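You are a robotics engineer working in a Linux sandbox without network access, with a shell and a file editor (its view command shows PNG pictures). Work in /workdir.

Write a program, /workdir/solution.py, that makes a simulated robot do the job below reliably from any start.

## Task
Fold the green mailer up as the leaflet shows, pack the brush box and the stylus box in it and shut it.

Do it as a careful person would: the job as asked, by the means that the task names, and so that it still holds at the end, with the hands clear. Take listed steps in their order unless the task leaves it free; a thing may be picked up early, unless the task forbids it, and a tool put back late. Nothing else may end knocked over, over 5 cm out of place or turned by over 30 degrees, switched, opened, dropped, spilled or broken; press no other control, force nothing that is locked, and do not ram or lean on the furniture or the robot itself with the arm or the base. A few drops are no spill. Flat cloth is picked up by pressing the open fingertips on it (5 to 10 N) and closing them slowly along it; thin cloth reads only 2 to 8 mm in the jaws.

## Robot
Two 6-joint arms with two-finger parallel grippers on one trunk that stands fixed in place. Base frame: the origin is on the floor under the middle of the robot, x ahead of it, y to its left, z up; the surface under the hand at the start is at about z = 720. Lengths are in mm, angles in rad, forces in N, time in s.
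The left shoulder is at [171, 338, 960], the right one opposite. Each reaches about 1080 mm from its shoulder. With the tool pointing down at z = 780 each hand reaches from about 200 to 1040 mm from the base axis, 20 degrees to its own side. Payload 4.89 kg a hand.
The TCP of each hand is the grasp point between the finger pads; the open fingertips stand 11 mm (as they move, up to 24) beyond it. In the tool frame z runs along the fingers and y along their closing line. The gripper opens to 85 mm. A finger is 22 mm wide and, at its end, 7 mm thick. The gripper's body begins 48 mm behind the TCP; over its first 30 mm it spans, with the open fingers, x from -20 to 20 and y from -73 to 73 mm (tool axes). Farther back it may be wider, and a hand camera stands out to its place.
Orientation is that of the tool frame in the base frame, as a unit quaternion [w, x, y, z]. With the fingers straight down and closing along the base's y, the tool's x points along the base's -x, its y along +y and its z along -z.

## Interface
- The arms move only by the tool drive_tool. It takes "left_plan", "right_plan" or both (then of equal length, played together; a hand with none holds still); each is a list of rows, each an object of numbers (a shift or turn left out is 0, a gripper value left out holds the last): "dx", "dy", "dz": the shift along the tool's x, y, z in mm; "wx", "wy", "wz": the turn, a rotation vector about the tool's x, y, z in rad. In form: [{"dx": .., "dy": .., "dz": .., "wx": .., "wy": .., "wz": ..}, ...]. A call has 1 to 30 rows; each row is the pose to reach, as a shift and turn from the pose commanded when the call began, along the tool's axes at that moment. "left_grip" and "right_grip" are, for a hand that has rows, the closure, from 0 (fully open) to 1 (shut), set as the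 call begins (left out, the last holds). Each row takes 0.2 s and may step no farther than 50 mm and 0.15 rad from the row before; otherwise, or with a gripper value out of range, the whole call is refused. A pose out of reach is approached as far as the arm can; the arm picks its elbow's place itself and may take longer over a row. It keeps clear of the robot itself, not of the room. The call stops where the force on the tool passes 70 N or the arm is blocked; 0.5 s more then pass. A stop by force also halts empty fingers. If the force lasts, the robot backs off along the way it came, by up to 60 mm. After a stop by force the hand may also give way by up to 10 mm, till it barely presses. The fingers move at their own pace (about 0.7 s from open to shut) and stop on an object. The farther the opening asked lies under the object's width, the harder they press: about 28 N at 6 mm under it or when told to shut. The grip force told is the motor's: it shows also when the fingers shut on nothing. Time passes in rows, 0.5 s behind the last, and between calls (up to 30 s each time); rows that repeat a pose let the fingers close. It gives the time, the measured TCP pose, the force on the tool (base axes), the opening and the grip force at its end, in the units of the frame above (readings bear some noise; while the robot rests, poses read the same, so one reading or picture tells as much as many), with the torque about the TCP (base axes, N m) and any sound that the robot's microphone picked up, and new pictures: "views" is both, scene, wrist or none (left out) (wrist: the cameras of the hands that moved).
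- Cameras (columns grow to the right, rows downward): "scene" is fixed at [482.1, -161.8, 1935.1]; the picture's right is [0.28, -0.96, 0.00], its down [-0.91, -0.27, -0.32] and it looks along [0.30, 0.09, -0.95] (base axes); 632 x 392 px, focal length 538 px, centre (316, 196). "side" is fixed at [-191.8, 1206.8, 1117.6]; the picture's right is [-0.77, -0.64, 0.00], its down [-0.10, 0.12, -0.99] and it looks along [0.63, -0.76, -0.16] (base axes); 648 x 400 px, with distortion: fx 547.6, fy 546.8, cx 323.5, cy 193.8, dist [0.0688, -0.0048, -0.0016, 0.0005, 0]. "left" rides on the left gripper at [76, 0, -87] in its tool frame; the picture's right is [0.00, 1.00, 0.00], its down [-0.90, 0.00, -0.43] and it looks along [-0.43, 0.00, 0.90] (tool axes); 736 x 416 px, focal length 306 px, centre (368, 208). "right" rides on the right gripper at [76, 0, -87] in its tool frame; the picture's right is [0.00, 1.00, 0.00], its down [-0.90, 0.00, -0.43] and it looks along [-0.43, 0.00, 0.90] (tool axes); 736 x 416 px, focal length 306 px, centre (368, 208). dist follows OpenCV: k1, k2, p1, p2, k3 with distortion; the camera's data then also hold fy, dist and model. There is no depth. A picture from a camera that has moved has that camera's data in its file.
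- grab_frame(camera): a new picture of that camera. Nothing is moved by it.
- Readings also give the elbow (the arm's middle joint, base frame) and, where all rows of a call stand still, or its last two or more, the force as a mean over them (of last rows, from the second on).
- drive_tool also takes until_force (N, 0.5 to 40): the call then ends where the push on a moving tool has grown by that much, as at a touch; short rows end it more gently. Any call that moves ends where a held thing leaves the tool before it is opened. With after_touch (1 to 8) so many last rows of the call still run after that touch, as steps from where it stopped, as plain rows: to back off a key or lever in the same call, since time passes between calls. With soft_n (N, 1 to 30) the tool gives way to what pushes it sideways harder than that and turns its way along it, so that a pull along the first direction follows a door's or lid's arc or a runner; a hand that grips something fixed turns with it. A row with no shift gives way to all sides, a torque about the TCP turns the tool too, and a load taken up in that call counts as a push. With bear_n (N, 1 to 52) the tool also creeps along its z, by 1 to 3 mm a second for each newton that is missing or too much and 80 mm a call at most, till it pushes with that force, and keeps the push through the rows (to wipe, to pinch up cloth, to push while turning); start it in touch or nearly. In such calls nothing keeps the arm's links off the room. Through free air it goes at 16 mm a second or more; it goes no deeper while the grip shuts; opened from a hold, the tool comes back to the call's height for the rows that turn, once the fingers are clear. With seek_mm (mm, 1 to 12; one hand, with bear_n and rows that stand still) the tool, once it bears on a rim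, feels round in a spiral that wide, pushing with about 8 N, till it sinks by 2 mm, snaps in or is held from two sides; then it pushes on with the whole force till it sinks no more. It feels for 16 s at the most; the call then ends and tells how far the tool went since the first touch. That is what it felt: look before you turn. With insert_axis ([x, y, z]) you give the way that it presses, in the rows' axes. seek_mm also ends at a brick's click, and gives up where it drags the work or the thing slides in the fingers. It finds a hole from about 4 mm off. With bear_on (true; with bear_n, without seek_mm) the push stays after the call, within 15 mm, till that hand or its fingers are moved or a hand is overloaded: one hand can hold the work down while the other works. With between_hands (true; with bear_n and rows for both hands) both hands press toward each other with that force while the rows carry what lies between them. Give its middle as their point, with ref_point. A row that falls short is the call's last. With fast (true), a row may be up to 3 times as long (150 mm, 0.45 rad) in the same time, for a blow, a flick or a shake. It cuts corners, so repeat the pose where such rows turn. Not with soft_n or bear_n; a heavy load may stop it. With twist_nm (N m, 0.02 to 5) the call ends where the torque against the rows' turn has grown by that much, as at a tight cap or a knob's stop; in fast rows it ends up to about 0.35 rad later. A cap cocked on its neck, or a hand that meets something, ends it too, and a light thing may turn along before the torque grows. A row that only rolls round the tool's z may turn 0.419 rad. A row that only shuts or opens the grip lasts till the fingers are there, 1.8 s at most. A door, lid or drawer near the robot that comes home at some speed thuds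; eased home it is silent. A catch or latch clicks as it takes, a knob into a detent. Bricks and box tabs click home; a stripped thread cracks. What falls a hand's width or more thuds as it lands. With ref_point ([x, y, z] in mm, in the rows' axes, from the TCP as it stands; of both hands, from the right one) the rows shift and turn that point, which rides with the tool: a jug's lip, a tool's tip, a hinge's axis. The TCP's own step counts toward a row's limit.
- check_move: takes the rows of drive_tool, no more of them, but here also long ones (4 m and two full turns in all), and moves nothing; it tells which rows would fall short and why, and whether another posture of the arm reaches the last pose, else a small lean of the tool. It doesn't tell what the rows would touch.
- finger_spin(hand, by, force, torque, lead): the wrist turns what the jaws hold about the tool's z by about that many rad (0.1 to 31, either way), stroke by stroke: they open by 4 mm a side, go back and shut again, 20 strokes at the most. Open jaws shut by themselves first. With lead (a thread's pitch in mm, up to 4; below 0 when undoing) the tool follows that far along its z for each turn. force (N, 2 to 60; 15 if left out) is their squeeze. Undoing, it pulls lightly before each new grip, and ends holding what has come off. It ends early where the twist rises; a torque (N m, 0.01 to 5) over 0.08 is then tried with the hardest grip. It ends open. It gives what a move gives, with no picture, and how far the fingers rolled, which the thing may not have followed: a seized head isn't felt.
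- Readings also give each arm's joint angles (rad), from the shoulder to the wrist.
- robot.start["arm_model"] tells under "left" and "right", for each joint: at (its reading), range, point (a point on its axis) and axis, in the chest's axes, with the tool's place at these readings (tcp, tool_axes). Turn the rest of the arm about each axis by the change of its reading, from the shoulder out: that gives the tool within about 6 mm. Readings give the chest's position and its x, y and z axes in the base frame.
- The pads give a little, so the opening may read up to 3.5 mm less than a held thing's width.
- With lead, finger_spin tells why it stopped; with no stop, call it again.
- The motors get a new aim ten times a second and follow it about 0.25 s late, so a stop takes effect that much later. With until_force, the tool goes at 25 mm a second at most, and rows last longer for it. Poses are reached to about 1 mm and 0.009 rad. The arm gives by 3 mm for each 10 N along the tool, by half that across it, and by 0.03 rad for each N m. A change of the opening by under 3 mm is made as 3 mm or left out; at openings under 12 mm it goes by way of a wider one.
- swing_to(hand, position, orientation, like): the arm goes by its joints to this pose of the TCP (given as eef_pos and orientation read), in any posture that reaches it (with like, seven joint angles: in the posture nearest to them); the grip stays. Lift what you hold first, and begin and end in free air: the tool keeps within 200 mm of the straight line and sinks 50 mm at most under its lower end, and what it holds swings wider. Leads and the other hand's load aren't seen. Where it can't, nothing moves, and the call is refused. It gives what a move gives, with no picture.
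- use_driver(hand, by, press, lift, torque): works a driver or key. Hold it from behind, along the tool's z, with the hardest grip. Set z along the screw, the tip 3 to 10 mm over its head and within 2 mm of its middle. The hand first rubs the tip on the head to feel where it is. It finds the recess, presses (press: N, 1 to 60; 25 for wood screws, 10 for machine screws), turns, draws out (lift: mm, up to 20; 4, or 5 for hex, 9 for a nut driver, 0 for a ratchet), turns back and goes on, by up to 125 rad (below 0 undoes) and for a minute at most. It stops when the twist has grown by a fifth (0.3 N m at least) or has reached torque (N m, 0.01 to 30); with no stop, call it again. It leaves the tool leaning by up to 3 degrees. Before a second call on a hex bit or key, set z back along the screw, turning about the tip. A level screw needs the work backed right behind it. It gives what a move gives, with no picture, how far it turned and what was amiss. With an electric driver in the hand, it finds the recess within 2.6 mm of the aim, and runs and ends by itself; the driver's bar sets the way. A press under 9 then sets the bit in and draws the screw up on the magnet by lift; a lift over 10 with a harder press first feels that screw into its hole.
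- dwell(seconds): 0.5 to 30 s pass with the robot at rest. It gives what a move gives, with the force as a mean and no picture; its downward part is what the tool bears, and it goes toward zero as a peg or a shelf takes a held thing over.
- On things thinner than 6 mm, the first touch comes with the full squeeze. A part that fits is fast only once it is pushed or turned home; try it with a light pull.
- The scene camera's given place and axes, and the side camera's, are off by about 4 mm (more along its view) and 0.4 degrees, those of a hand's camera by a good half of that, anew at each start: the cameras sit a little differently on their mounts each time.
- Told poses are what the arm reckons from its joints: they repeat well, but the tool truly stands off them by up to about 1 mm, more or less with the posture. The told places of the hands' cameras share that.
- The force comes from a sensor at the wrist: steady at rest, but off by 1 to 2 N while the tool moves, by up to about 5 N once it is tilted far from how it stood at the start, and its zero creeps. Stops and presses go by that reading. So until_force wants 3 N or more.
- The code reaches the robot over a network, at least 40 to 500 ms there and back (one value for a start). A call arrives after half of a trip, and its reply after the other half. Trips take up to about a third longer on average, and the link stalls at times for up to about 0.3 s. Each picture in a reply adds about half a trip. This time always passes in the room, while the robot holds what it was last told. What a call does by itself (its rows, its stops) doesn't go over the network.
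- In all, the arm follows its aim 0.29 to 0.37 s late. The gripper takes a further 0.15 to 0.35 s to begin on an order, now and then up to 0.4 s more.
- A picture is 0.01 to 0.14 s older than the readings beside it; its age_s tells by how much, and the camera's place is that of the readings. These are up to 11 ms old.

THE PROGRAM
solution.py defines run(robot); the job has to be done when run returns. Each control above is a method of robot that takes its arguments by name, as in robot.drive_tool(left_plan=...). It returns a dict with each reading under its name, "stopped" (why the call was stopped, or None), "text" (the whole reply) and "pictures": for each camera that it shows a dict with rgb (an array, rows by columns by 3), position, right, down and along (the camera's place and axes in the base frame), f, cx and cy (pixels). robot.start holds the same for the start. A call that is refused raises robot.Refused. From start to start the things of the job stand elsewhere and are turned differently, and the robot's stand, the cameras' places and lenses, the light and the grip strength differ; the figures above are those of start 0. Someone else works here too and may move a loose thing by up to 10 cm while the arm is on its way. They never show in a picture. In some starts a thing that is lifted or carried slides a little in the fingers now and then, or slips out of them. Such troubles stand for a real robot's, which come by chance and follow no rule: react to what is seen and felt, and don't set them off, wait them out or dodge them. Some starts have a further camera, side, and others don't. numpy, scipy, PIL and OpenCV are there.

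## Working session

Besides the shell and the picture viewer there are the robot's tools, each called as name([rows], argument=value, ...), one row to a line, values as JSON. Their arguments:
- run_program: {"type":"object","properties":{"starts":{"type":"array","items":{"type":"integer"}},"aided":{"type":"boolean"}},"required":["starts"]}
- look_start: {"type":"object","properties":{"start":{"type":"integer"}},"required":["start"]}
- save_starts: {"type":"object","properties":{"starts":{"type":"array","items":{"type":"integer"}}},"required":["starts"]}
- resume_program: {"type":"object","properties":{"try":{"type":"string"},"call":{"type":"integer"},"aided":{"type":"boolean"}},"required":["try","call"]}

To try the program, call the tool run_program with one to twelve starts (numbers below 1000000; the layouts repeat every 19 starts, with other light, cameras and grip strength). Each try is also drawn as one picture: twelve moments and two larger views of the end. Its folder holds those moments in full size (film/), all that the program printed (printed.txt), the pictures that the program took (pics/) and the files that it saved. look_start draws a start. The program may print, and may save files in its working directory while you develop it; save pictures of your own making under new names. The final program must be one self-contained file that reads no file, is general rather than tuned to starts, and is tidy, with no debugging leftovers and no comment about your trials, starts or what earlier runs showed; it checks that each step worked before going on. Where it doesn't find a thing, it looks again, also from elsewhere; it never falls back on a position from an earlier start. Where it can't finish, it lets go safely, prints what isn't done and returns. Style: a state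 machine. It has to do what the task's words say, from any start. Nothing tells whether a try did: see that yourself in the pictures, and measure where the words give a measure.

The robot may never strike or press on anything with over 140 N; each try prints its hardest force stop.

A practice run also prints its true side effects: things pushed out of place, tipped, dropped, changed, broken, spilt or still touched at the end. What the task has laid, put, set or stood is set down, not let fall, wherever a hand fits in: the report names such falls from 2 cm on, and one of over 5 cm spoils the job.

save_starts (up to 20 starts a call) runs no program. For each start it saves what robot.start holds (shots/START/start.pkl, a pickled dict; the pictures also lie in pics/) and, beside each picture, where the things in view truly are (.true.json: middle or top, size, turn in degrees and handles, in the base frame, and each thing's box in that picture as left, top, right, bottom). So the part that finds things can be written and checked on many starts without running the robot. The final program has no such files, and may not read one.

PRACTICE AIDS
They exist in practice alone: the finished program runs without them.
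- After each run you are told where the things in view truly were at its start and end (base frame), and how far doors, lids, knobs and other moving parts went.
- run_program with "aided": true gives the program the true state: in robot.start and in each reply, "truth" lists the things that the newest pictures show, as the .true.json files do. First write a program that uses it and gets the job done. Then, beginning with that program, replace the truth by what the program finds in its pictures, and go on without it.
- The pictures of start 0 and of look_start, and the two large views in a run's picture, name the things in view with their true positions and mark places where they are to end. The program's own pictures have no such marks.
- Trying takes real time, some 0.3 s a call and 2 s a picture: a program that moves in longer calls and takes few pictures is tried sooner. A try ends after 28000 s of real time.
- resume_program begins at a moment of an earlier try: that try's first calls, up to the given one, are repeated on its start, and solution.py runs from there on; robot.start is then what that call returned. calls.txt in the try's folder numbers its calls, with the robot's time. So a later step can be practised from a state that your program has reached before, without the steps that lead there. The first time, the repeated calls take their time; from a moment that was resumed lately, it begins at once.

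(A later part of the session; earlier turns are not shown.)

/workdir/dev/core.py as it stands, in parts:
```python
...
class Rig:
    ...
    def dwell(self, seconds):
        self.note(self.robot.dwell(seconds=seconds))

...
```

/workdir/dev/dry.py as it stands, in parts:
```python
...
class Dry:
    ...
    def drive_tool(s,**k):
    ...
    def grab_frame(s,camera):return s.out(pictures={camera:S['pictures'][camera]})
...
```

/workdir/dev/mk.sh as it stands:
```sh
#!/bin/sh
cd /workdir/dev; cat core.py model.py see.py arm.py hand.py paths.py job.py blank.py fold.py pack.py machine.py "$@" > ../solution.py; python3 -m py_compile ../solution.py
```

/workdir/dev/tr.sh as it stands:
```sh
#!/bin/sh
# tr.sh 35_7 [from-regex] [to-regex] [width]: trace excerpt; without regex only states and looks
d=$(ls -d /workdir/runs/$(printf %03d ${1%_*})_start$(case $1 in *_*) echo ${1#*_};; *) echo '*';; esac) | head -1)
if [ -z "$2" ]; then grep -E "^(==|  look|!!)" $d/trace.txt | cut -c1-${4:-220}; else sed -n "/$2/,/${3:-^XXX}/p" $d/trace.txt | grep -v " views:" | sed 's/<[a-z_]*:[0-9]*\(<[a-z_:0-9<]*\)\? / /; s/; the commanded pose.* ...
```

View /workdir/runs/070_start67/film.png

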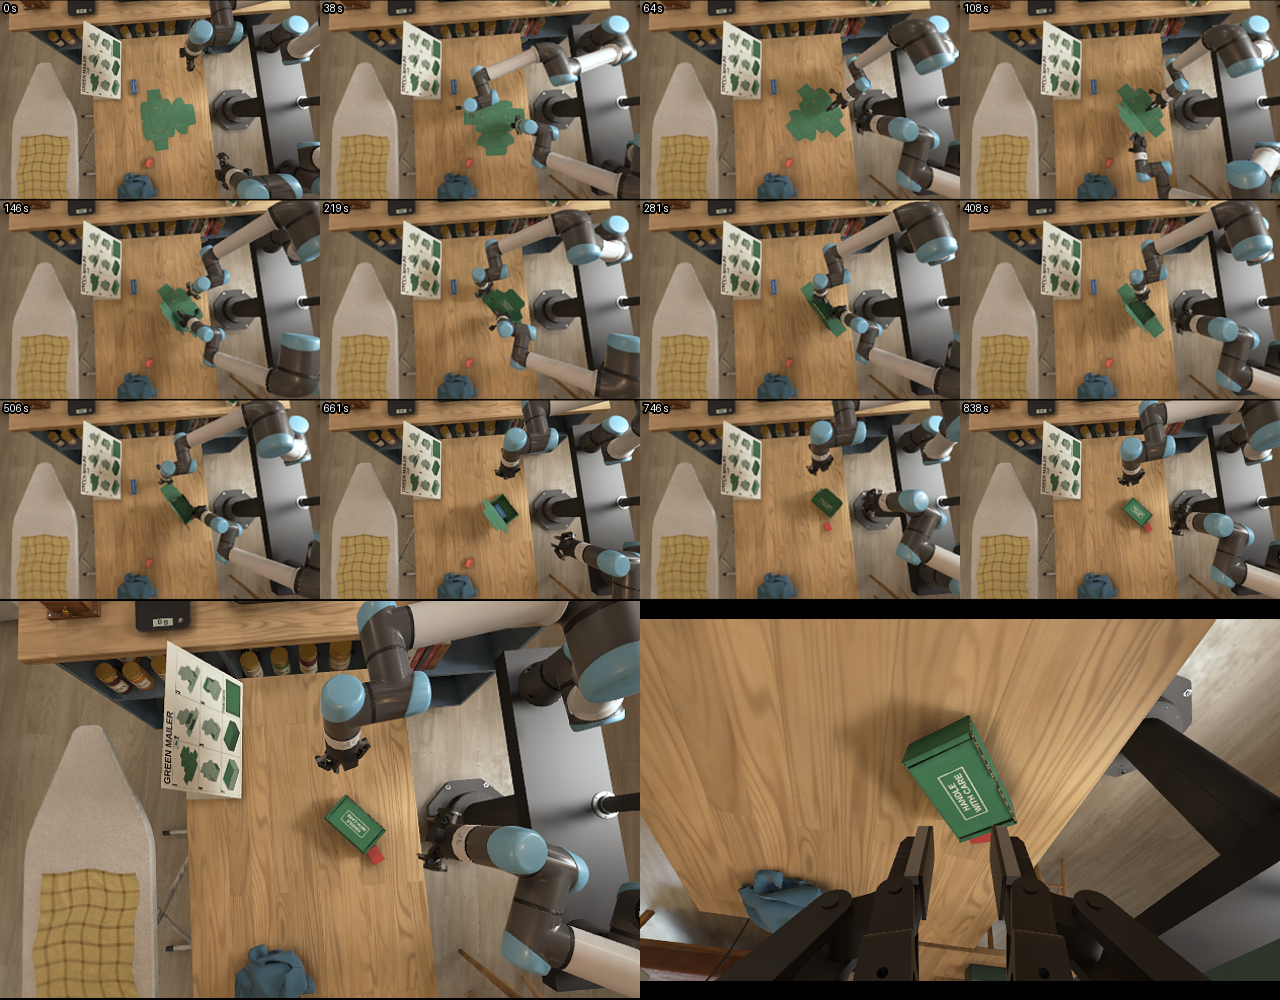

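```bash
cd /workdir && python3 -c "
from PIL import Image
a=Image.open('runs/070_start67/film.png');b=Image.open('runs/070_start69/film.png');print(a.size,b.size)
o=Image.new('RGB',(1500,900))
o.paste(a.crop((450,470,560,560)).resize((500,409),Image.LANCZOS),(0,0))
o.paste(a.crop((770,460,880,550)).resize((500,409),Image.LANCZOS),(500,0))
o.paste(a.crop((290,770,420,880)).resize((500,423),Image.LANCZOS),(1000,0))
o.paste(a.crop((870,690,1060,870)).resize((500,474),Image.LANCZOS),(0,425))
o.paste(b.crop((0,600,1280,1000)).resize((1000,312),Image.LANCZOS),(500,500))
o.save('tmp/z67.png')"; cd dev && ./mk.sh log.py && cat log.py | head -130
```

```text
(1280, 1000) (1280, 1000)


# ================================================================ development wrapper
import pickle as _pk, base64 as _b64, traceback as _tb, time as _time
np.set_printoptions(precision=1, suppress=True, linewidth=200)
RESUME, STOP_AT, HOOK = None, None, None
TNAME = {"front": "front wall", "back": "back wall", "lid": "lid", "tuck": "tuck flap"}
SHORT = {"front": "F", "back": "B"}
for _s in HANDS:
    TNAME.update({_s + " front ear": _s + " front ear", _s + " back ear": _s + " back ear", _s + " outer": _s + " outer wall", _s + " top": _s + " wall top", _s + " inner": _s + " inner wall", _s + " wing": _s + " lid wing"})
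    SHORT.update({_s + " " + n: _s[0] + k for n, k in (("front ear", "fe"), ("back ear", "be"), ("outer", "o"), ("top", "t"), ("inner", "i"), ("wing", "w"))})
def truth_of(r):
    t = r.get("truth") or []
    if isinstance(t, dict): t = t.get("things", [])
    return {x["name"]: x for x in t}
def true_state(T, old):
    st = {}
    for n, t in TNAME.items():
        if "green mailer " + t in T: st[n] = T["green mailer " + t]["now"]
    if "green mailer" in T:
        m = T["green mailer"]; A = [(0, 0)]; B = [m["centre"][:2]]; P = panel_poses({**old, **st})
        for n, t in TNAME.items():
            if n in st and " ear" not in n and "wing" not in n:
                A.append(apply(P[n], (*PANELS[n][1], MID))[:2]); B.append(T["green mailer " + t]["pivot"][:2])
        A, B = np.array(A, float), np.array(B, float); a, b = A - A.mean(0), B - B.mean(0)
        yaw = math.degrees(math.atan2((a[:, 0] * b[:, 1] - a[:, 1] * b[:, 0]).sum(), (a * b).sum())) if len(A) > 3 else m["yaw"]
        c = B.mean(0) - turn(UP, yaw)[:2, :2] @ A.mean(0)
        st.update(x=c[0], y=c[1], yaw=yaw, tilt=m.get("tilt", 0))
    return st
def _out(*a):
    with open("trace.txt", "a") as f: print(*a, file=f)
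class Spy:
    def __init__(s, robot, n=0):
        s._r = robot; s.start = robot.start; s.Refused = robot.Refused; s.n = n; s.job = None; s.T = truth_of(robot.start); s.t = robot.start.get("time_s", 0); s.fmax = 0
    def __getattr__(s, name):
        def call(**k):
            where = "<".join("%s:%d" % (f.name, f.lineno) for f in _tb.extract_stack()[::-1] if f.name not in ("call", "move", "go", "work", "travel", "run", "<module>", "dwell", "_look") and "solution" in f.filename)[:60]
            try: r = getattr(s._r, name)(**k)
            except s.Refused as e:
                _out("REFUSED", name, e); s.n += 1; raise
            s.n += 1; s.t = r.get("time_s", s.t)
            if name != "grab_frame": s.T = {}
            s.T.update(truth_of(r))
            line = "%d t%.1f %s" % (s.n, s.t, where)
            if name != "grab_frame" and s.job:
                for h in HANDS:
                    Mi = np.linalg.inv(s.job.floor(h)); w, x, y, z = r[h + "_orientation"]; g = r[h + "_finger_gap"]
                    T = pose(r[h + "_eef_pos"], Rotation.from_quat([x, y, z, w]).as_matrix()); F = Mi[:3, :3] @ r[h + "_wrist_force"]; s.fmax = max(s.fmax, np.linalg.norm(F))
                    if h + "_plan" in k or np.linalg.norm(F) > 4: line += " %s%s p%s f%s g%.1f" % (h[0].upper(), len(k.get(h + "_plan", ())), tip_of(Mi @ T, min(g, 85)), F, g)
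                if r["stopped"]: line += " STOP " + str(r["stopped"])[:110]
                for l in r["text"].split("\n"):
                    if any(w in l for w in ("reach", "sound", "click", "thud", "heard", "short")): line += " | " + l[:120]
            _out(line)
            return r
        return call
_look0, _views0 = Bench.look, Bench.views
def _views(g, *cameras):
    g.seen = _views0(g, *cameras); g.allseen = getattr(g, "allseen", []) + g.seen
    return g.seen
def tell(g, tag="look"):
    st = true_state(g.robot.T, g.box)
    Mi = np.linalg.inv(floor_pose({**g.box, **st}))
    s = "  %s %d: " % (tag, g.robot.n) + " ".join(f"{SHORT.get(k, k)}={v:.0f}({g.box.get(k, 0) - v:+.{int(k in ('x', 'y', 'yaw'))}f})" for k, v in st.items() if (k in g.box and k not in g.settled) or abs(v - g.box.get(k, 0)) > 2.5)
    s += "".join(f" {SHORT.get(k, k)}=?({v:.0f})" for k, v in g.box.items() if k in PANELS and k not in st and k not in g.settled and st)
    if not st: s += " ".join(f"{SHORT.get(k, k)}={v:.0f}" for k, v in g.box.items() if isinstance(k, str) and k not in g.settled)
    for n, x in g.robot.T.items():
        if "brush" in n or "stylus" in n:
            p = apply(Mi, x["centre"])
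            if abs(p[0]) < 110 and abs(p[1]) < 80: s += f" {n.split()[-2]}{p} y{x['yaw'] - st.get('yaw', 0):.0f} t{x.get('tilt')}"
    _out(s); return st
def _look(g, doubts=(), rivals=(), slack=3.0):
    before = dict(g.box); g.allseen = []; c = _time.process_time()
    try: _look0(g, doubts, rivals, slack)
    finally:
        st = tell(g, "look(%.1fs)" % (_time.process_time() - c))
        slim = [{k: v for k, v in w.items() if k not in ("rgb", "green", "evidence", "hidden")} | dict(png=cv2.imencode(".png", w["rgb"])[1], hid=np.packbits(w["hidden"])) for w in g.allseen]
        _pk.dump(dict(views=slim, before=before, after=dict(g.box), truth=st, doubts=dict(doubts), rivals=list(rivals), slack=slack, settled=set(g.settled)), open("look_%04d.pkl" % g.robot.n, "wb"))
Bench.look, Bench.views = _look, _views
KEEP = "box level facts settled held aim items work_place lane clicks carried room".split()
def _plain(v):
    if isinstance(v, Item): return ("ITEM", v.name)
    if isinstance(v, np.ndarray): return ("ARR", v.tolist())
    if isinstance(v, dict): return ("DICT", [(_plain(a), _plain(b)) for a, b in v.items()])
    if isinstance(v, set): return ("SET", [_plain(a) for a in v])
    return float(v) if isinstance(v, np.floating) else v
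def _rich(v):
    if isinstance(v, tuple) and v[0] in ("ITEM", "ARR", "DICT", "SET"):
        return {"ITEM": lambda x: BRUSH if x == BRUSH.name else STYLUS, "ARR": np.array, "DICT": lambda x: {_rich(a): _rich(b) for a, b in x}, "SET": lambda x: {_rich(a) for a in x}}[v[0]](v[1])
    return v
def run(robot):
    spy = Spy(robot, RESUME["n"] if RESUME else 0)
    job = spy.job = Job(spy)
    states = build_states(job)
    names = [state.name for state in states]
    index, attempts = 0, Counter()
    if RESUME:
        for k, v in RESUME["job"].items(): setattr(job, k, _rich(v))
        index = names.index(RESUME["state"]); attempts.update(RESUME["attempts"])
        if HOOK and HOOK(job): return
    log = []
    while index < len(states):
        state = states[index]
        if state.name == STOP_AT: break
        if state.done():
            index += 1
        elif state.needs and not states[names.index(state.needs)].done():
            index = names.index(state.needs)
        elif attempts[state.name] == state.tries:
            recover(job)
            print("not done:", names[index])
            break
        else:
            with open("states.txt", "a") as f: print(repr(dict(n=spy.n, state=state.name, attempts=dict(attempts), job={k: _plain(getattr(job, k)) for k in KEEP if hasattr(job, k)})), file=f)
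            attempts[state.name] += 1
            _out("== %s #%d call %d t%.0f" % (state.name, attempts[state.name], spy.n, spy.t))
            try:
                state.act(attempts[state.name] - 1)
            except (Trouble, robot.Refused) as trouble:
                print("[%d] %s: %s" % (spy.n, state.name, str(trouble)[:100])); _out("!! %s" % trouble)
                recover(job)
    else:
        print("DONE")
    print("t%.0f fmax%.0f repeats:" % (spy.t, spy.fmax), {k: v for k, v in attempts.items() if v > 1})
def scene(g, tag="", cams=("scene", "right", "left")):
    g.robot.T = {}
    for c in cams: g.robot.grab_frame(camera=c)
    st = true_state(g.robot.T, g.box)
    print(g.robot.n, tag, " ".join(f"{SHORT.get(k, k)}={v:.0f}" for k, v in st.items() if k in PANELS and abs(v) > 0.6 and k not in g.settled), *(g.floor()[:3, :3].T @ g.force(h) for h in HANDS))
```

View /workdir/tmp/z67.png

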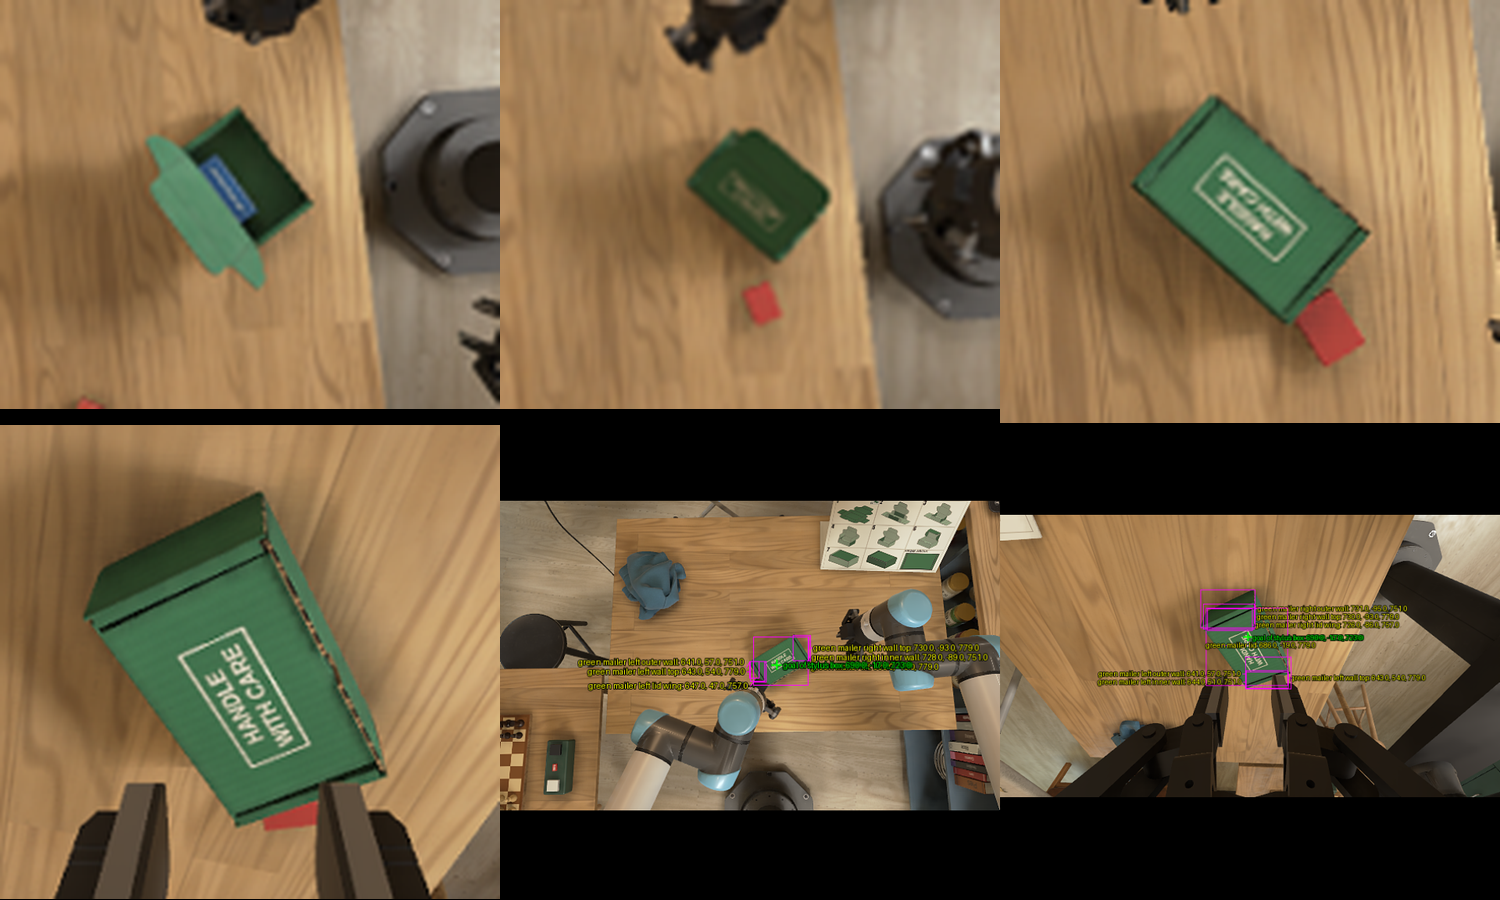

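run_program(starts=[67,66], aided=true)

```text
start 67: the program ran to its end; ended at 808 s after 290 calls; force stops 0; side effects: none; picture: runs/071_start67/film.png
truly, at the start (base frame, mm): green mailer middle [861.0, 31.0, 721.0], turned 94.0 degrees; brush box middle [1008.0, -207.0, 729.0], turned -90.0 degrees; green mailer inside top [857.0, 31.0, 723.0], turned 94.0 degrees; stylus box middle [940.0, 312.0, 729.0], turned -119.0 degrees; green mailer left lid wing middle [708.0, -77.0, 721.0], turned to 0.0 degrees (shut 90.0, open 0.0); green mailer left back ear middle [789.0, -81.0, 721.0], turned to 0.0 degrees (shut 90.0, open 0.0); green mailer right lid wing middle [695.0, 119.0, 721.0], turned to 0.0 degrees (shut 90.0, open 0.0); green mailer left inner wall middle [873.0, -150.0, 721.0], turned to -0.0 degrees (shut 90.0, open 0.0); green mailer left wall top middle [871.0, -119.0, 721.0], turned to -0.0 degrees (shut 90.0, open 0.0); green mailer left outer wall middle [869.0, -86.0, 721.0], turned to -0.0 degrees (shut 90.0, open 0.0); green mailer right back ear middle [775.0, 133.0, 721.0], turned to 0.0 degrees (shut 90.0, open 0.0); green mailer tuck flap middle [627.0, 16.0, 721.0], turned to -0.0 degrees (shut 90.0, open 0.0); green mailer lid middle [702.0, 21.0, 721.0], turned to -0.0 degrees (shut 90.0, open 0.0); green mailer right inner wall middle [849.0, 212.0, 721.0], turned to -0.0 degrees (shut 90.0, open 0.0); green mailer right wall top middle [851.0, 181.0, 721.0], turned to -0.0 degrees (shut 90.0, open 0.0); green mailer back wall middle [781.0, 26.0, 721.0], turned to -0.0 degrees (shut 90.0, open 0.0)
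truly, at the end (base frame, mm): green mailer middle [681.0, -21.0, 721.0], turned -58.0 degrees; brush box middle [708.0, -7.0, 732.0], turned -58.0 degrees; green mailer inside top [685.0, -19.0, 723.0], turned -58.0 degrees; stylus box middle [669.0, -29.0, 732.0], turned -58.0 degrees; green mailer right wall top middle [726.0, -94.0, 779.0], turned to 90.8 degrees (shut 90.0, open 0.0); green mailer left wall top middle [636.0, 51.0, 779.0], turned to 94.2 degrees (shut 90.0, open 0.0); green mailer right lid wing middle [723.0, -87.0, 757.0], turned to 88.9 degrees (shut 90.0, open 0.0); green mailer left lid wing middle [640.0, 45.0, 757.0], turned to 88.9 degrees (shut 90.0, open 0.0); green mailer right front ear middle [701.0, -109.0, 749.0], turned to 89.4 degrees (shut 90.0, open 0.0); green mailer left front ear middle [611.0, 35.0, 749.0], turned to 89.4 degrees (shut 90.0, open 0.0); green mailer right outer wall middle [728.0, -96.0, 751.0], turned to 89.5 degrees (shut 90.0, open 0.0); green mailer left outer wall middle [634.0, 54.0, 751.0], turned to 89.5 degrees (shut 90.0, open 0.0); green mailer right inner wall middle [724.0, -90.0, 751.0], turned to 88.5 degrees (shut 90.0, open 0.0); green mailer left inner wall middle [638.0, 48.0, 751.0], turned to 85.1 degrees (shut 90.0, open 0.0); green mailer lid middle [681.0, -21.0, 779.0], turned to 89.9 degrees (shut 90.0, open 0.0); green mailer right back ear middle [750.0, -78.0, 749.0], turned to 89.5 degrees (shut 90.0, open 0.0)
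truly, parts that move: green mailer left lid wing turns from 90 (shut) to 0 (open) degrees: 0 at the start, -0.9 to 92.8 on the way, 88.9 at the end; green mailer left back ear turns from 90 (shut) to 0 (open) degrees: 0 at the start, -23.7 to 152.4 on the way, 89.5 at the end; green mailer right lid wing turns from 90 (shut) to 0 (open) degrees: 0 at the start, -0.5 to 91.5 on the way, 88.9 at the end; green mailer left inner wall turns from 90 (shut) to 0 (open) degrees: -0 at the start, -0 to 108.6 on the way, 85.1 at the end; green mailer left wall top turns from 90 (shut) to 0 (open) degrees: -0 at the start, -0 to 95.2 on the way, 94.2 at the end; green mailer left outer wall turns from 90 (shut) to 0 (open) degrees: -0 at the start, -0 to 90.5 on the way, 89.5 at the end; green mailer right back ear turns from 90 (shut) to 0 (open) degrees: 0 at the start, -23.7 to 154.3 on the way, 89.5 at the end; green mailer tuck flap turns from 90 (shut) to 0 (open) degrees: -0 at the start, -1.1 to 120 on the way, 89.7 at the end
DONE
t808 fmax37 repeats: {'place the blank': 2}

start 66: the program ran to its end; ended at 876 s after 278 calls; force stops 0; side effects: none; picture: runs/071_start66/film.png
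truly, at the start (base frame, mm): green mailer middle [668.0, -136.0, 721.0], turned -102.0 degrees; brush box middle [853.0, -400.0, 729.0], turned -111.0 degrees; green mailer inside top [672.0, -136.0, 723.0], turned -102.0 degrees; stylus box middle [813.0, 161.0, 729.0], turned -89.0 degrees; green mailer left front ear middle [612.0, -14.0, 721.0], turned to -0.0 degrees (shut 90.0, open 0.0); green mailer left inner wall middle [705.0, 42.0, 721.0], turned to -0.0 degrees (shut 90.0, open 0.0); green mailer left wall top middle [698.0, 11.0, 721.0], turned to -0.0 degrees (shut 90.0, open 0.0); green mailer left outer wall middle [692.0, -21.0, 721.0], turned to -0.0 degrees (shut 90.0, open 0.0); green mailer front wall middle [589.0, -119.0, 721.0], turned to 0.0 degrees (shut 90.0, open 0.0); green mailer left back ear middle [767.0, -47.0, 721.0], turned to 0.0 degrees (shut 90.0, open 0.0); green mailer back wall middle [747.0, -152.0, 721.0], turned to -0.0 degrees (shut 90.0, open 0.0); green mailer right front ear middle [568.0, -225.0, 721.0], turned to -0.0 degrees (shut 90.0, open 0.0); green mailer left lid wing middle [844.0, -72.0, 721.0], turned to 0.0 degrees (shut 90.0, open 0.0)
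truly, at the end (base frame, mm): green mailer middle [678.0, -20.0, 721.0], turned -59.0 degrees; brush box middle [704.0, -6.0, 732.0], turned -59.0 degrees; green mailer inside top [681.0, -18.0, 723.0], turned -59.0 degrees; stylus box middle [666.0, -25.0, 732.0], turned -59.0 degrees; green mailer right wall top middle [722.0, -93.0, 779.0], turned to 94.6 degrees (shut 90.0, open 0.0); green mailer left wall top middle [634.0, 53.0, 779.0], turned to 93.9 degrees (shut 90.0, open 0.0); green mailer right lid wing middle [718.0, -86.0, 758.0], turned to 88.9 degrees (shut 90.0, open 0.0); green mailer left lid wing middle [638.0, 47.0, 758.0], turned to 88.9 degrees (shut 90.0, open 0.0); green mailer right front ear middle [697.0, -108.0, 749.0], turned to 89.4 degrees (shut 90.0, open 0.0); green mailer left front ear middle [609.0, 38.0, 749.0], turned to 89.4 degrees (shut 90.0, open 0.0); green mailer right outer wall middle [724.0, -96.0, 751.0], turned to 89.5 degrees (shut 90.0, open 0.0); green mailer left outer wall middle [632.0, 56.0, 751.0], turned to 89.5 degrees (shut 90.0, open 0.0); green mailer right inner wall middle [720.0, -89.0, 751.0], turned to 84.7 degrees (shut 90.0, open 0.0); green mailer left inner wall middle [636.0, 50.0, 751.0], turned to 85.4 degrees (shut 90.0, open 0.0); green mailer lid middle [678.0, -20.0, 779.0], turned to 89.8 degrees (shut 90.0, open 0.0); green mailer right back ear middle [746.0, -78.0, 749.0], turned to 89.5 degrees (shut 90.0, open 0.0)
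truly, parts that move: green mailer left front ear turns from 90 (shut) to 0 (open) degrees: -0 at the start, -43.2 to 156.7 on the way, 89.4 at the end; green mailer left inner wall turns from 90 (shut) to 0 (open) degrees: -0 at the start, -0 to 108.6 on the way, 85.4 at the end; green mailer left wall top turns from 90 (shut) to 0 (open) degrees: -0 at the start, -0 to 96.8 on the way, 93.9 at the end; green mailer left outer wall turns from 90 (shut) to 0 (open) degrees: -0 at the start, -0 to 90.5 on the way, 89.5 at the end; green mailer front wall turns from 90 (shut) to 0 (open) degrees: 0 at the start, 0 to 150.5 on the way, 89.2 at the end; green mailer left back ear turns from 90 (shut) to 0 (open) degrees: 0 at the start, -25.1 to 149.8 on the way, 89.5 at the end; green mailer back wall turns from 90 (shut) to 0 (open) degrees: -0 at the start, -0 to 146.9 on the way, 91.2 at the end; green mailer right front ear turns from 90 (shut) to 0 (open) degrees: -0 at the start, -43.2 to 157.2 on the way, 89.4 at the end
DONE
t876 fmax35 repeats: {}
```

```bash
cd /workdir && cat > solution.py <<'E'
import pickle
import numpy as np
def run(robot):
    s = robot.start
    print(s["text"][:700])
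    print({k: v for k, v in s.items() if k in ("stopped",)}, list((s.get("pictures") or {})))
    more = {c: robot.grab_frame(camera=c) for c in ("scene", "left", "right")}
    pickle.dump(dict(start=dict(s), more=more), open("probe.pkl", "wb"))
E
cp solution.py tmp/probe.py; head -40 runs/070_start66/calls.txt | tr '\n' ';'; echo; cd dev; ./tr.sh 71_66 "place the blank" "lift the lid" 230; ./tr.sh 71_67 "pack the stylus" "fold the wings" 170; ./tr.sh 52_47 "place the blank" "calibrate" 260
```

```text
1 3.8 s drive_tool;2 5.8 s drive_tool;3 7.8 s drive_tool;4 9.8 s drive_tool;5 11.2 s drive_tool;6 13.3 s drive_tool;7 15.9 s drive_tool;8 18.1 s drive_tool;9 21.0 s drive_tool;10 23.8 s drive_tool;11 26.6 s drive_tool;12 28.6 s drive_tool;13 33.5 s drive_tool;14 35.7 s drive_tool;15 37.3 s drive_tool;16 39.8 s drive_tool;17 42.2 s drive_tool;18 44.2 s drive_tool;19 48.0 s drive_tool;20 49.9 s drive_tool;21 51.9 s drive_tool;22 54.1 s drive_tool;23 55.7 s drive_tool;24 57.7 s drive_tool;25 61.5 s drive_tool;26 63.5 s drive_tool;27 67.3 s drive_tool;28 71.0 s drive_tool;29 74.7 s drive_tool;30 80.2 s drive_tool;31 84.2 s drive_tool;32 85.8 s drive_tool;33 88.2 s drive_tool;34 89.7 s drive_tool;35 95.5 s drive_tool;36 97.5 s drive_tool;37 98.8 s drive_tool;38 101.2 s drive_tool;39 104.6 s drive_tool;40 107.8 s drive_tool;
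== place the blank #1 call 10 t25
11 t29.6 place_blank:1140 L19 p[-152.    67.   109.6] f[-0.8 -0.2 -0.1] g0.0 R19 p[151.7 -67.2 110.1] f[0.1 0.  0.3] g0.0
  look(0.1s) 11: x=668(-1.4) y=-136(-1.5) yaw=-102(-0.3)
12 t31.8 place_blank:1140 L4 p[-151.9   66.7   44.8] f[-1.3 -0.2  0.2] g0.0 R4 p[151.8 -67.5  45.4] f[0.1 0.8 0.7] g0.0
  look(0.1s) 12: x=668(-0.7) y=-136(-0.8) yaw=-102(-0.3)
13 t33.5 place_blank:1146 L1 p[-152.1   67.6    7.9] f[-0.1 -0.   0.1] g0.0 R1 p[151.2 -67.    8.5] f[-0.   1.1  0.8] g0.0
14 t35.9 feel_table:1130 L11 p[-152.2   66.9   -0.1] f[-0.3 -0.2  0.8] g0.0 STOP row 8 (left hand): the force on the tool changed by as much as was asked
15 t38.3 feel_table:1130 R11 p[151.9 -67.7  -0.2] f[0.  0.8 1.6] g0.0 STOP row 8 (right hand): the force on the tool changed by as much as was asked
16 t40.1 place_blank:1153 L4 p[-145.8   61.4    0.1] f[-1.6  1.4  3.3] g0.0 R4 p[146.3 -61.3  -0.2] f[ 3.3 -1.5  5.6] g0.0
17 t45.5 place_blank:1155 L22 p[-259.2  -69.7   -0.1] f[2.  2.  5.7] g0.0 R22 p[34.7 44.4 -0.1] f[ 2.3 -3.1  7.3] g0.0
18 t47.5 place_blank:1158 L5 p[-152.1   67.4  109.8] f[-0.   0.5 -0.3] g0.0 R5 p[152.1 -67.3 110.3] f[ 0.1  0.  -0.1] g0.0
  look(0.1s) 18: x=680(+0.0) y=-27(-1.6) yaw=-59(-0.2)
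== calibrate the cameras #1 call 18 t48
19 t51.3 calibrate:1165 L12 p[-99.9 -70.7 119.4] f[0.1 0.6 0.2] g0.0 R12 p[109.7 129.2 120.2] f[ 0.7  0.8 -0.3] g0.0
20 t55.1 calibrate:1165 L12 p[-139.7   20.4  119.9] f[ 0.1 -0.3  0.6] g0.0 R12 p[140.2  20.4 119.3] f[0.7 0.8 0. ] g0.0
21 t58.8 calibrate:1165 L12 p[-60.  149.9 119.8] f[-0.6  0.   0.3] g0.0 R12 p[  59.9 -110.2  120.1] f[-0.1  0.5 -0.1] g0.0
22 t64.4 leave:959 L20 p[-134.7  -66.   289.6] f[0.  0.2 0.5] g0.0 R20 p[135.9 -66.  290. ] f[-0.2  0.7 -0.3] g0.0
  look(0.1s) 22: x=680(-0.3) y=-27(+0.1) yaw=-59(-0.3)
== lift the lid #1 call 22 t64
== pack the stylus box #1 call 242 t667
244 t672.0 approach:1508<<genexpr>:1524 L18 p[-149.3  405.7  114.1] f[-0.1 -0.3  0.3] g74.7
245 t673.6 approach:1508<<genexpr>:1524 L4 p[-144.7  400.9   47.6] f[-0.6 -0.4 -0.2] g74.7
246 t674.5 take:1527 L1 p[-144.7  400.9   39.4] f[-0.2 -0.6  0.8] g74.7
247 t676.4 take:1528 L6 p[-144.7  400.3    9.5] f[-0.5 -0.5 -0.1] g74.7
248 t678.7 take:1530 L6 p[-144.7  400.3    4.5] f[-0.4 -0.8  0.4] g54.4
249 t680.5 carry:1538 L6 p[-144.9  400.4   44.1] f[-0.7 -0.3 -0.3] g54.4
250 t681.8 pack:1632 R3 p[134.5 -65.5 290.2] f[ 0.1  1.3 -0.2] g0.0
251 t683.4 stand_back:964 R4 p[264.2 -65.5 290.6] f[-0.1  0.9 -0.5] g0.0
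252 t688.6 carry:1538 L23 p[  0.2 -11.7  86.2] f[-0.5 -0.4 -0.3] g54.4
253 t690.5 carry:1538 L6 p[  0.2 -11.9  28.5] f[-0.4 -0.  -0.2] g54.4
254 t692.2 set_down:1547 L5 p[  0.1 -11.9   8.5] f[-0.5 -0.5 -0.2] g54.4
255 t694.4 set_down:1548 L6 p[  0.1 -11.9   9.9] f[-0.2 -0.3 -0.2] g60.7
256 t696.5 pack:1641 L7 p[  0.1 -11.3 119.8] f[-0.1 -1.  -0.1] g60.7
257 t700.0 peek:1574 L14 p[ 25.5 -11.8 205.1] f[0.2 0.1 0. ] g60.7
258 t702.1 leave:959 L7 p[-136.   -66.5  294.9] f[-0.3 -1.4  0.2] g60.7
  look(0.1s) 259: lid=-32(-0) tuck=-0(+2) lt=94(-4) li=85(+5) rt=80(+10) x=678(+0.1) y=-24(+0.6) yaw=-58(-0.2) brush[ 1.5 31.9 12. ] y-0 t0 stylus[ -1.5 -12.3  12. ] y-0 
== fold the wings #1 call 259 t702
== place the blank #1 call 10 t23
11 t27.9 place_blank:1135 L17 p[-151.4   67.1  110.1] f[-0.  -0.8 -0.5] g0.0 R17 p[152.3 -67.2 109.5] f[0.  0.  0.5] g0.0
  look(0.1s) 11: x=668(-1.4) y=-136(-2.9) yaw=-102(+0.6)
12 t29.9 place_blank:1135 L4 p[-152.5   67.1   44.6] f[ 0.7 -0.3  0.3] g0.0 R4 p[152.3 -67.7  44.5] f[ 0.3 -0.5  0.7] g0.0
  look(0.1s) 12: x=668(-0.9) y=-136(+0.1) yaw=-102(+0.5)
13 t31.4 place_blank:1141 L1 p[-151.7   68.1    8.5] f[ 0.3 -0.5  0. ] g0.0 R1 p[152.2 -67.9   8.1] f[-0.1 -0.2  0.6] g0.0
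14 t33.7 feel_table:1125 L11 p[-151.7   67.6   -0.6] f[ 0.5 -0.3  0.5] g0.0 STOP row 8 (left hand): the force on the tool changed by as much as was asked
15 t36.1 feel_table:1125 R11 p[152.2 -68.   -0.2] f[0.1 0.  1.4] g0.0 STOP row 8 (right hand): the force on the tool changed by as much as was asked
16 t37.8 place_blank:1148 L4 p[-145.8   61.3    0.2] f[-1.7  0.2  2.7] g0.0 R4 p[145.5 -60.9   0.1] f[ 2.6 -2.5  5.3] g0.0
17 t41.3 place_blank:1149 L22 p[-206.9  -18.8    0.1] f[ 1.  -2.   1.8] g0.0 R22 p[106.  -42.5   0. ] f[ 1.2 -0.1  2.2] g0.0 STOP row 14 (right hand): the force on the tool passed its limit at 70 N (the readings are from after th
18 t43.7 place_blank:1151 L8 p[-152.5   67.8  109.8] f[-0.3 -0.4 -0.3] g0.0 R8 p[151.7 -67.7 109.9] f[-0.1 -0.  -0.1] g0.0
  look(0.1s) 18: x=677(+0.5) y=-36(-2.9) yaw=-63(+0.7)
== place the blank #2 call 18 t44
19 t45.6 place_blank:1135 L3 p[-152.2   67.9  109.7] f[-0.4 -0.4 -0.1] g0.0 R3 p[151.5 -67.8 110. ] f[-0.4 -0.   0.5] g0.0
  look(0.1s) 19: x=677(+0.3) y=-36(-2.8) yaw=-63(+0.6)
20 t47.6 place_blank:1135 L4 p[-152.1   67.6   44.4] f[-0.3 -0.8  0. ] g0.0 R4 p[152.  -67.4  45. ] f[-0.2 -0.8  1. ] g0.0
  look(0.1s) 20: x=677(-0.7) y=-36(-0.9) yaw=-63(+0.7)
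21 t49.0 place_blank:1141 L1 p[-152.    67.7    8.2] f[-0.6 -0.7 -0.2] g0.0 R1 p[152.2 -68.    8.3] f[-0.1 -0.3  0.5] g0.0
22 t50.9 place_blank:1148 L5 p[-145.9   61.8    0. ] f[-2.6  1.   5.2] g0.0 R5 p[146.3 -61.4  -0.1] f[ 1.6 -2.8  5.8] g0.0
23 t53.4 place_blank:1149 L8 p[-159.3   57.6   -0.1] f[ 2.5 -0.4  4.3] g0.0 R8 p[139.1 -42.4  -0.2] f[ 0.2 -3.8  6.2] g0.0
24 t55.2 place_blank:1151 L5 p[-152.6   67.5  109.8] f[-0.5 -0.5 -0.2] g0.0 R5 p[151.1 -67.7 109.9] f[-0.7 -0.3 -0.2] g0.0
  look(0.1s) 24: x=680(+0.9) y=-27(-3.1) yaw=-59(+0.5)
== calibrate the cameras #1 call 24 t55
```

resume_program(try="070_start67", call=254, aided=true)

```text
start 67: the program ran to its end; ended at 691 s after 3 calls; force stops 0; side effects: post stylus is still touched; picture: runs/072_start67/film.png
truly, at the start (base frame, mm): green mailer middle [861.0, 31.0, 721.0], turned 94.0 degrees; brush box middle [1008.0, -207.0, 729.0], turned -90.0 degrees; green mailer inside top [857.0, 31.0, 723.0], turned 94.0 degrees; stylus box middle [940.0, 312.0, 729.0], turned -119.0 degrees; green mailer left lid wing middle [708.0, -77.0, 721.0], turned to 0.0 degrees (shut 90.0, open 0.0); green mailer left back ear middle [789.0, -81.0, 721.0], turned to 0.0 degrees (shut 90.0, open 0.0); green mailer right lid wing middle [695.0, 119.0, 721.0], turned to 0.0 degrees (shut 90.0, open 0.0); green mailer left inner wall middle [873.0, -150.0, 721.0], turned to -0.0 degrees (shut 90.0, open 0.0); green mailer left wall top middle [871.0, -119.0, 721.0], turned to -0.0 degrees (shut 90.0, open 0.0); green mailer left outer wall middle [869.0, -86.0, 721.0], turned to -0.0 degrees (shut 90.0, open 0.0); green mailer right back ear middle [775.0, 133.0, 721.0], turned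 to 0.0 degrees (shut 90.0, open 0.0); green mailer tuck flap middle [627.0, 16.0, 721.0], turned to -0.0 degrees (shut 90.0, open 0.0); green mailer lid middle [702.0, 21.0, 721.0], turned to -0.0 degrees (shut 90.0, open 0.0); green mailer right inner wall middle [849.0, 212.0, 721.0], turned to -0.0 degrees (shut 90.0, open 0.0); green mailer right wall top middle [851.0, 181.0, 721.0], turned to -0.0 degrees (shut 90.0, open 0.0); green mailer back wall middle [781.0, 26.0, 721.0], turned to -0.0 degrees (shut 90.0, open 0.0)
truly, at the end (base frame, mm): green mailer middle [678.0, -24.0, 721.0], turned -58.0 degrees; brush box middle [704.0, -8.0, 732.0], turned -59.0 degrees; green mailer inside top [681.0, -22.0, 723.0], turned -58.0 degrees; stylus box middle [549.0, 56.0, 1019.0], turned -121.0 degrees; green mailer left lid wing middle [693.0, 101.0, 822.0], turned to 0.1 degrees (shut 90.0, open 0.0); green mailer left wall top middle [633.0, 48.0, 779.0], turned to 93.9 degrees (shut 90.0, open 0.0); green mailer tuck flap middle [779.0, 40.0, 885.0], turned to -0.0 degrees (shut 90.0, open 0.0); green mailer left front ear middle [608.0, 33.0, 749.0], turned to 89.4 degrees (shut 90.0, open 0.0); green mailer lid middle [745.0, 18.0, 822.0], turned to -31.8 degrees (shut 90.0, open 0.0); green mailer left outer wall middle [631.0, 51.0, 751.0], turned to 89.5 degrees (shut 90.0, open 0.0); green mailer left inner wall middle [635.0, 45.0, 751.0], turned to 85.4 degrees (shut 90.0, open 0.0); green mailer left back ear middle [658.0, 64.0, 749.0], turned to 89.4 degrees (shut 90.0, open 0.0); green mailer right lid wing middle [797.0, -65.0, 822.0], turned to 0.0 degrees (shut 90.0, open 0.0); green mailer front wall middle [634.0, -51.0, 750.0], turned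 to 90.0 degrees (shut 90.0, open 0.0); green mailer right wall top middle [723.0, -96.0, 780.0], turned to 80.4 degrees (shut 90.0, open 0.0); green mailer back wall middle [722.0, 4.0, 751.0], turned to 89.2 degrees (shut 90.0, open 0.0)
truly, parts that move: green mailer left lid wing turns from 90 (shut) to 0 (open) degrees: 0 at the start, -1.1 to 2.9 on the way, 0.1 at the end; green mailer left back ear turns from 90 (shut) to 0 (open) degrees: 0 at the start, -23.2 to 154.2 on the way, 89.4 at the end; green mailer right lid wing turns from 90 (shut) to 0 (open) degrees: 0 at the start, 0 to 0 on the way, 0 at the end; green mailer left inner wall turns from 90 (shut) to 0 (open) degrees: -0 at the start, -0 to 108.5 on the way, 85.4 at the end; green mailer left wall top turns from 90 (shut) to 0 (open) degrees: -0 at the start, -0 to 93.9 on the way, 93.9 at the end; green mailer left outer wall turns from 90 (shut) to 0 (open) degrees: -0 at the start, -0 to 90.5 on the way, 89.5 at the end; green mailer right back ear turns from 90 (shut) to 0 (open) degrees: 0 at the start, -23.2 to 155.5 on the way, 89.4 at the end; green mailer tuck flap turns from 90 (shut) to 0 (open) degrees: -0 at the start, -0 to -0 on the way, -0 at the end
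time_s: 690.8
left_eef_pos: [546.1, 58.1, 1033.9]
left_orientation: [0.109, 0.271, 0.956, -0.029]
left_wrist_force: [-1.1, -0.6, -0.3]
left_mean force: [-1.6, 0.15, -0.31]
left_moment: [0.12, -0.11, 0.06]
left_finger_gap: 54.8
left_grip_force: 6.1
left_joint angles: [0.405, 0.162, 0.0, 1.751, 2.138, 1.541, -0.145]
left_elbow: [121.0, 385.9, 1378.9]
right_eef_pos: [763.1, -286.8, 1033.0]
right_orientation: [-0.077, 0.737, -0.666, -0.083]
right_wrist_force: [0.7, 0.0, -0.2]
right_mean force: [0.87, 0.32, -0.21]
right_moment: [-0.01, 0.12, 0.0]
right_finger_gap: 0.0
right_grip_force: 17.7
right_joint angles: [-0.079, 0.52, 0.0, 1.194, 1.677, 1.347, -1.754]
right_elbow: [271.1, -429.0, 1329.1]
l
{'stopped': None} ['left']
```

```bash
cd /workdir && cat > solution.py <<'E'
def run(robot):
    def show(tag, r):
        print(tag, r["time_s"], r["left_eef_pos"], "gap", r["left_finger_gap"], "grip", r["left_grip_force"], r["stopped"])
    show("start", robot.start)
    for k in range(5):
        show("dwell", robot.dwell(seconds=2))
    for k in range(3):
        show("wave", robot.drive_tool(left_plan=[dict(dx=25), dict(dx=50), dict(dx=25), dict(dx=0), dict(dx=0)]))
    for gap in (48, 45):
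        show("ask %d" % gap, robot.drive_tool(left_plan=[dict(dx=0)] * 6, left_grip=1 - gap / 85))
        show("dwell", robot.dwell(seconds=3))
E

```

```text
(no output)
```

resume_program(try="070_start67", call=247, aided=true)

```text
start 67: the program ran to its end; ended at 704 s after 12 calls; force stops 0; side effects: post stylus is still touched; picture: runs/073_start67/film.png
truly, at the start (base frame, mm): green mailer middle [861.0, 31.0, 721.0], turned 94.0 degrees; brush box middle [1008.0, -207.0, 729.0], turned -90.0 degrees; green mailer inside top [857.0, 31.0, 723.0], turned 94.0 degrees; stylus box middle [940.0, 312.0, 729.0], turned -119.0 degrees; green mailer left lid wing middle [708.0, -77.0, 721.0], turned to 0.0 degrees (shut 90.0, open 0.0); green mailer left back ear middle [789.0, -81.0, 721.0], turned to 0.0 degrees (shut 90.0, open 0.0); green mailer right lid wing middle [695.0, 119.0, 721.0], turned to 0.0 degrees (shut 90.0, open 0.0); green mailer left inner wall middle [873.0, -150.0, 721.0], turned to -0.0 degrees (shut 90.0, open 0.0); green mailer left wall top middle [871.0, -119.0, 721.0], turned to -0.0 degrees (shut 90.0, open 0.0); green mailer left outer wall middle [869.0, -86.0, 721.0], turned to -0.0 degrees (shut 90.0, open 0.0); green mailer right back ear middle [775.0, 133.0, 721.0], turned to 0.0 degrees (shut 90.0, open 0.0); green mailer tuck flap middle [627.0, 16.0, 721.0], turned to -0.0 degrees (shut 90.0, open 0.0); green mailer lid middle [702.0, 21.0, 721.0], turned to -0.0 degrees (shut 90.0, open 0.0); green mailer right inner wall middle [849.0, 212.0, 721.0], turned to -0.0 degrees (shut 90.0, open 0.0); green mailer right wall top middle [851.0, 181.0, 721.0], turned to -0.0 degrees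 (shut 90.0, open 0.0); green mailer back wall middle [781.0, 26.0, 721.0], turned to -0.0 degrees (shut 90.0, open 0.0)
truly, at the end (base frame, mm): green mailer middle [678.0, -24.0, 721.0], turned -58.0 degrees; brush box middle [704.0, -8.0, 732.0], turned -59.0 degrees; green mailer inside top [681.0, -22.0, 723.0], turned -58.0 degrees; stylus box middle [940.0, 312.0, 769.0], turned -119.0 degrees; blue shorts middle [1026.0, 483.0, 752.0], its own corners (two of the hem, then the upper outer ends) [[1013.0, 437.0, 721.0], [1139.0, 449.0, 721.0], [1144.0, 557.0, 726.0], [1013.0, 583.0, 723.0]], the middle of its top edge [1103.0, 508.0, 721.0], 18% lying open; green mailer right lid wing middle [797.0, -65.0, 822.0], turned to 0.0 degrees (shut 90.0, open 0.0); green mailer right wall top middle [723.0, -96.0, 780.0], turned to 80.4 degrees (shut 90.0, open 0.0); green mailer tuck flap middle [779.0, 40.0, 885.0], turned to -0.0 degrees (shut 90.0, open 0.0); green mailer right front ear middle [698.0, -111.0, 749.0], turned to 89.5 degrees (shut 90.0, open 0.0); green mailer lid middle [745.0, 18.0, 822.0], turned to -31.8 degrees (shut 90.0, open 0.0); green mailer right inner wall middle [721.0, -93.0, 752.0], turned to 98.8 degrees (shut 90.0, open 0.0); green mailer right outer wall middle [725.0, -99.0, 751.0], turned to 89.6 degrees (shut 90.0, open 0.0); green mailer right back ear middle [748.0, -80.0, 749.0], turned to 89.4 degrees (shut 90.0, open 0.0); green mailer front wall middle [634.0, -51.0, 750.0], turned to 90.0 degrees (shut 90.0, open 0.0); green mailer left lid wing middle [693.0, 101.0, 822.0], turned to 0.1 degrees (shut 90.0, open 0.0); green mailer back wall middle [722.0, 4.0, 751.0], turned to 89.2 degrees (shut 90.0, open 0.0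)
truly, parts that move: green mailer left lid wing turns from 90 (shut) to 0 (open) degrees: 0 at the start, -1.1 to 2.9 on the way, 0.1 at the end; green mailer left back ear turns from 90 (shut) to 0 (open) degrees: 0 at the start, -23.2 to 154.2 on the way, 89.4 at the end; green mailer right lid wing turns from 90 (shut) to 0 (open) degrees: 0 at the start, 0 to 0 on the way, 0 at the end; green mailer left inner wall turns from 90 (shut) to 0 (open) degrees: -0 at the start, -0 to 108.5 on the way, 85.4 at the end; green mailer left wall top turns from 90 (shut) to 0 (open) degrees: -0 at the start, -0 to 93.9 on the way, 93.9 at the end; green mailer left outer wall turns from 90 (shut) to 0 (open) degrees: -0 at the start, -0 to 90.5 on the way, 89.5 at the end; green mailer right back ear turns from 90 (shut) to 0 (open) degrees: 0 at the start, -23.2 to 155.5 on the way, 89.4 at the end; green mailer tuck flap turns from 90 (shut) to 0 (open) degrees: -0 at the start, -0 to -0 on the way, -0 at the end
start 674.6 [940.5, 312.0, 785.1] gap 54.8 grip 5.8 None
dwell 677.2 [940.6, 312.0, 785.1] gap 54.8 grip 5.8 None
dwell 679.8 [940.5, 312.0, 785.1] gap 54.8 grip 6.0 None
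dwell 682.3 [940.5, 312.0, 785.1] gap 54.8 grip 6.3 None
dwell 684.9 [940.5, 312.0, 785.1] gap 54.8 grip 6.1 None
dwell 687.5 [940.5, 312.0, 785.1] gap 54.8 grip 6.2 None
wave 689.1 [940.3, 311.9, 785.0] gap 54.8 grip 6.2 None
wave 690.9 [940.2, 312.4, 784.9] gap 54.8 grip 5.7 None
wave 692.8 [940.1, 311.9, 784.9] gap 54.8 grip 6.3 None
ask 48 694.8 [940.1, 312.0, 785.0] gap 54.4 grip 11.3 None
dwell 698.4 [940.1, 312.0, 785.0] gap 54.4 grip 11.8 None
ask 45 700.2 [940.1, 312.0, 784.9] gap 54.0 grip 21.0 None
dwell 703.8 [940.1, 312.0, 784.9] gap 54.0 grip 20.2 None
```

```bash
cd /workdir && cat > solution.py <<'E'
def run(robot):
    print(robot.start["text"])
    print(robot.start["stopped"])
    for c in ("scene", "right"): robot.grab_frame(camera=c)
E

```

```text
(no output)
```

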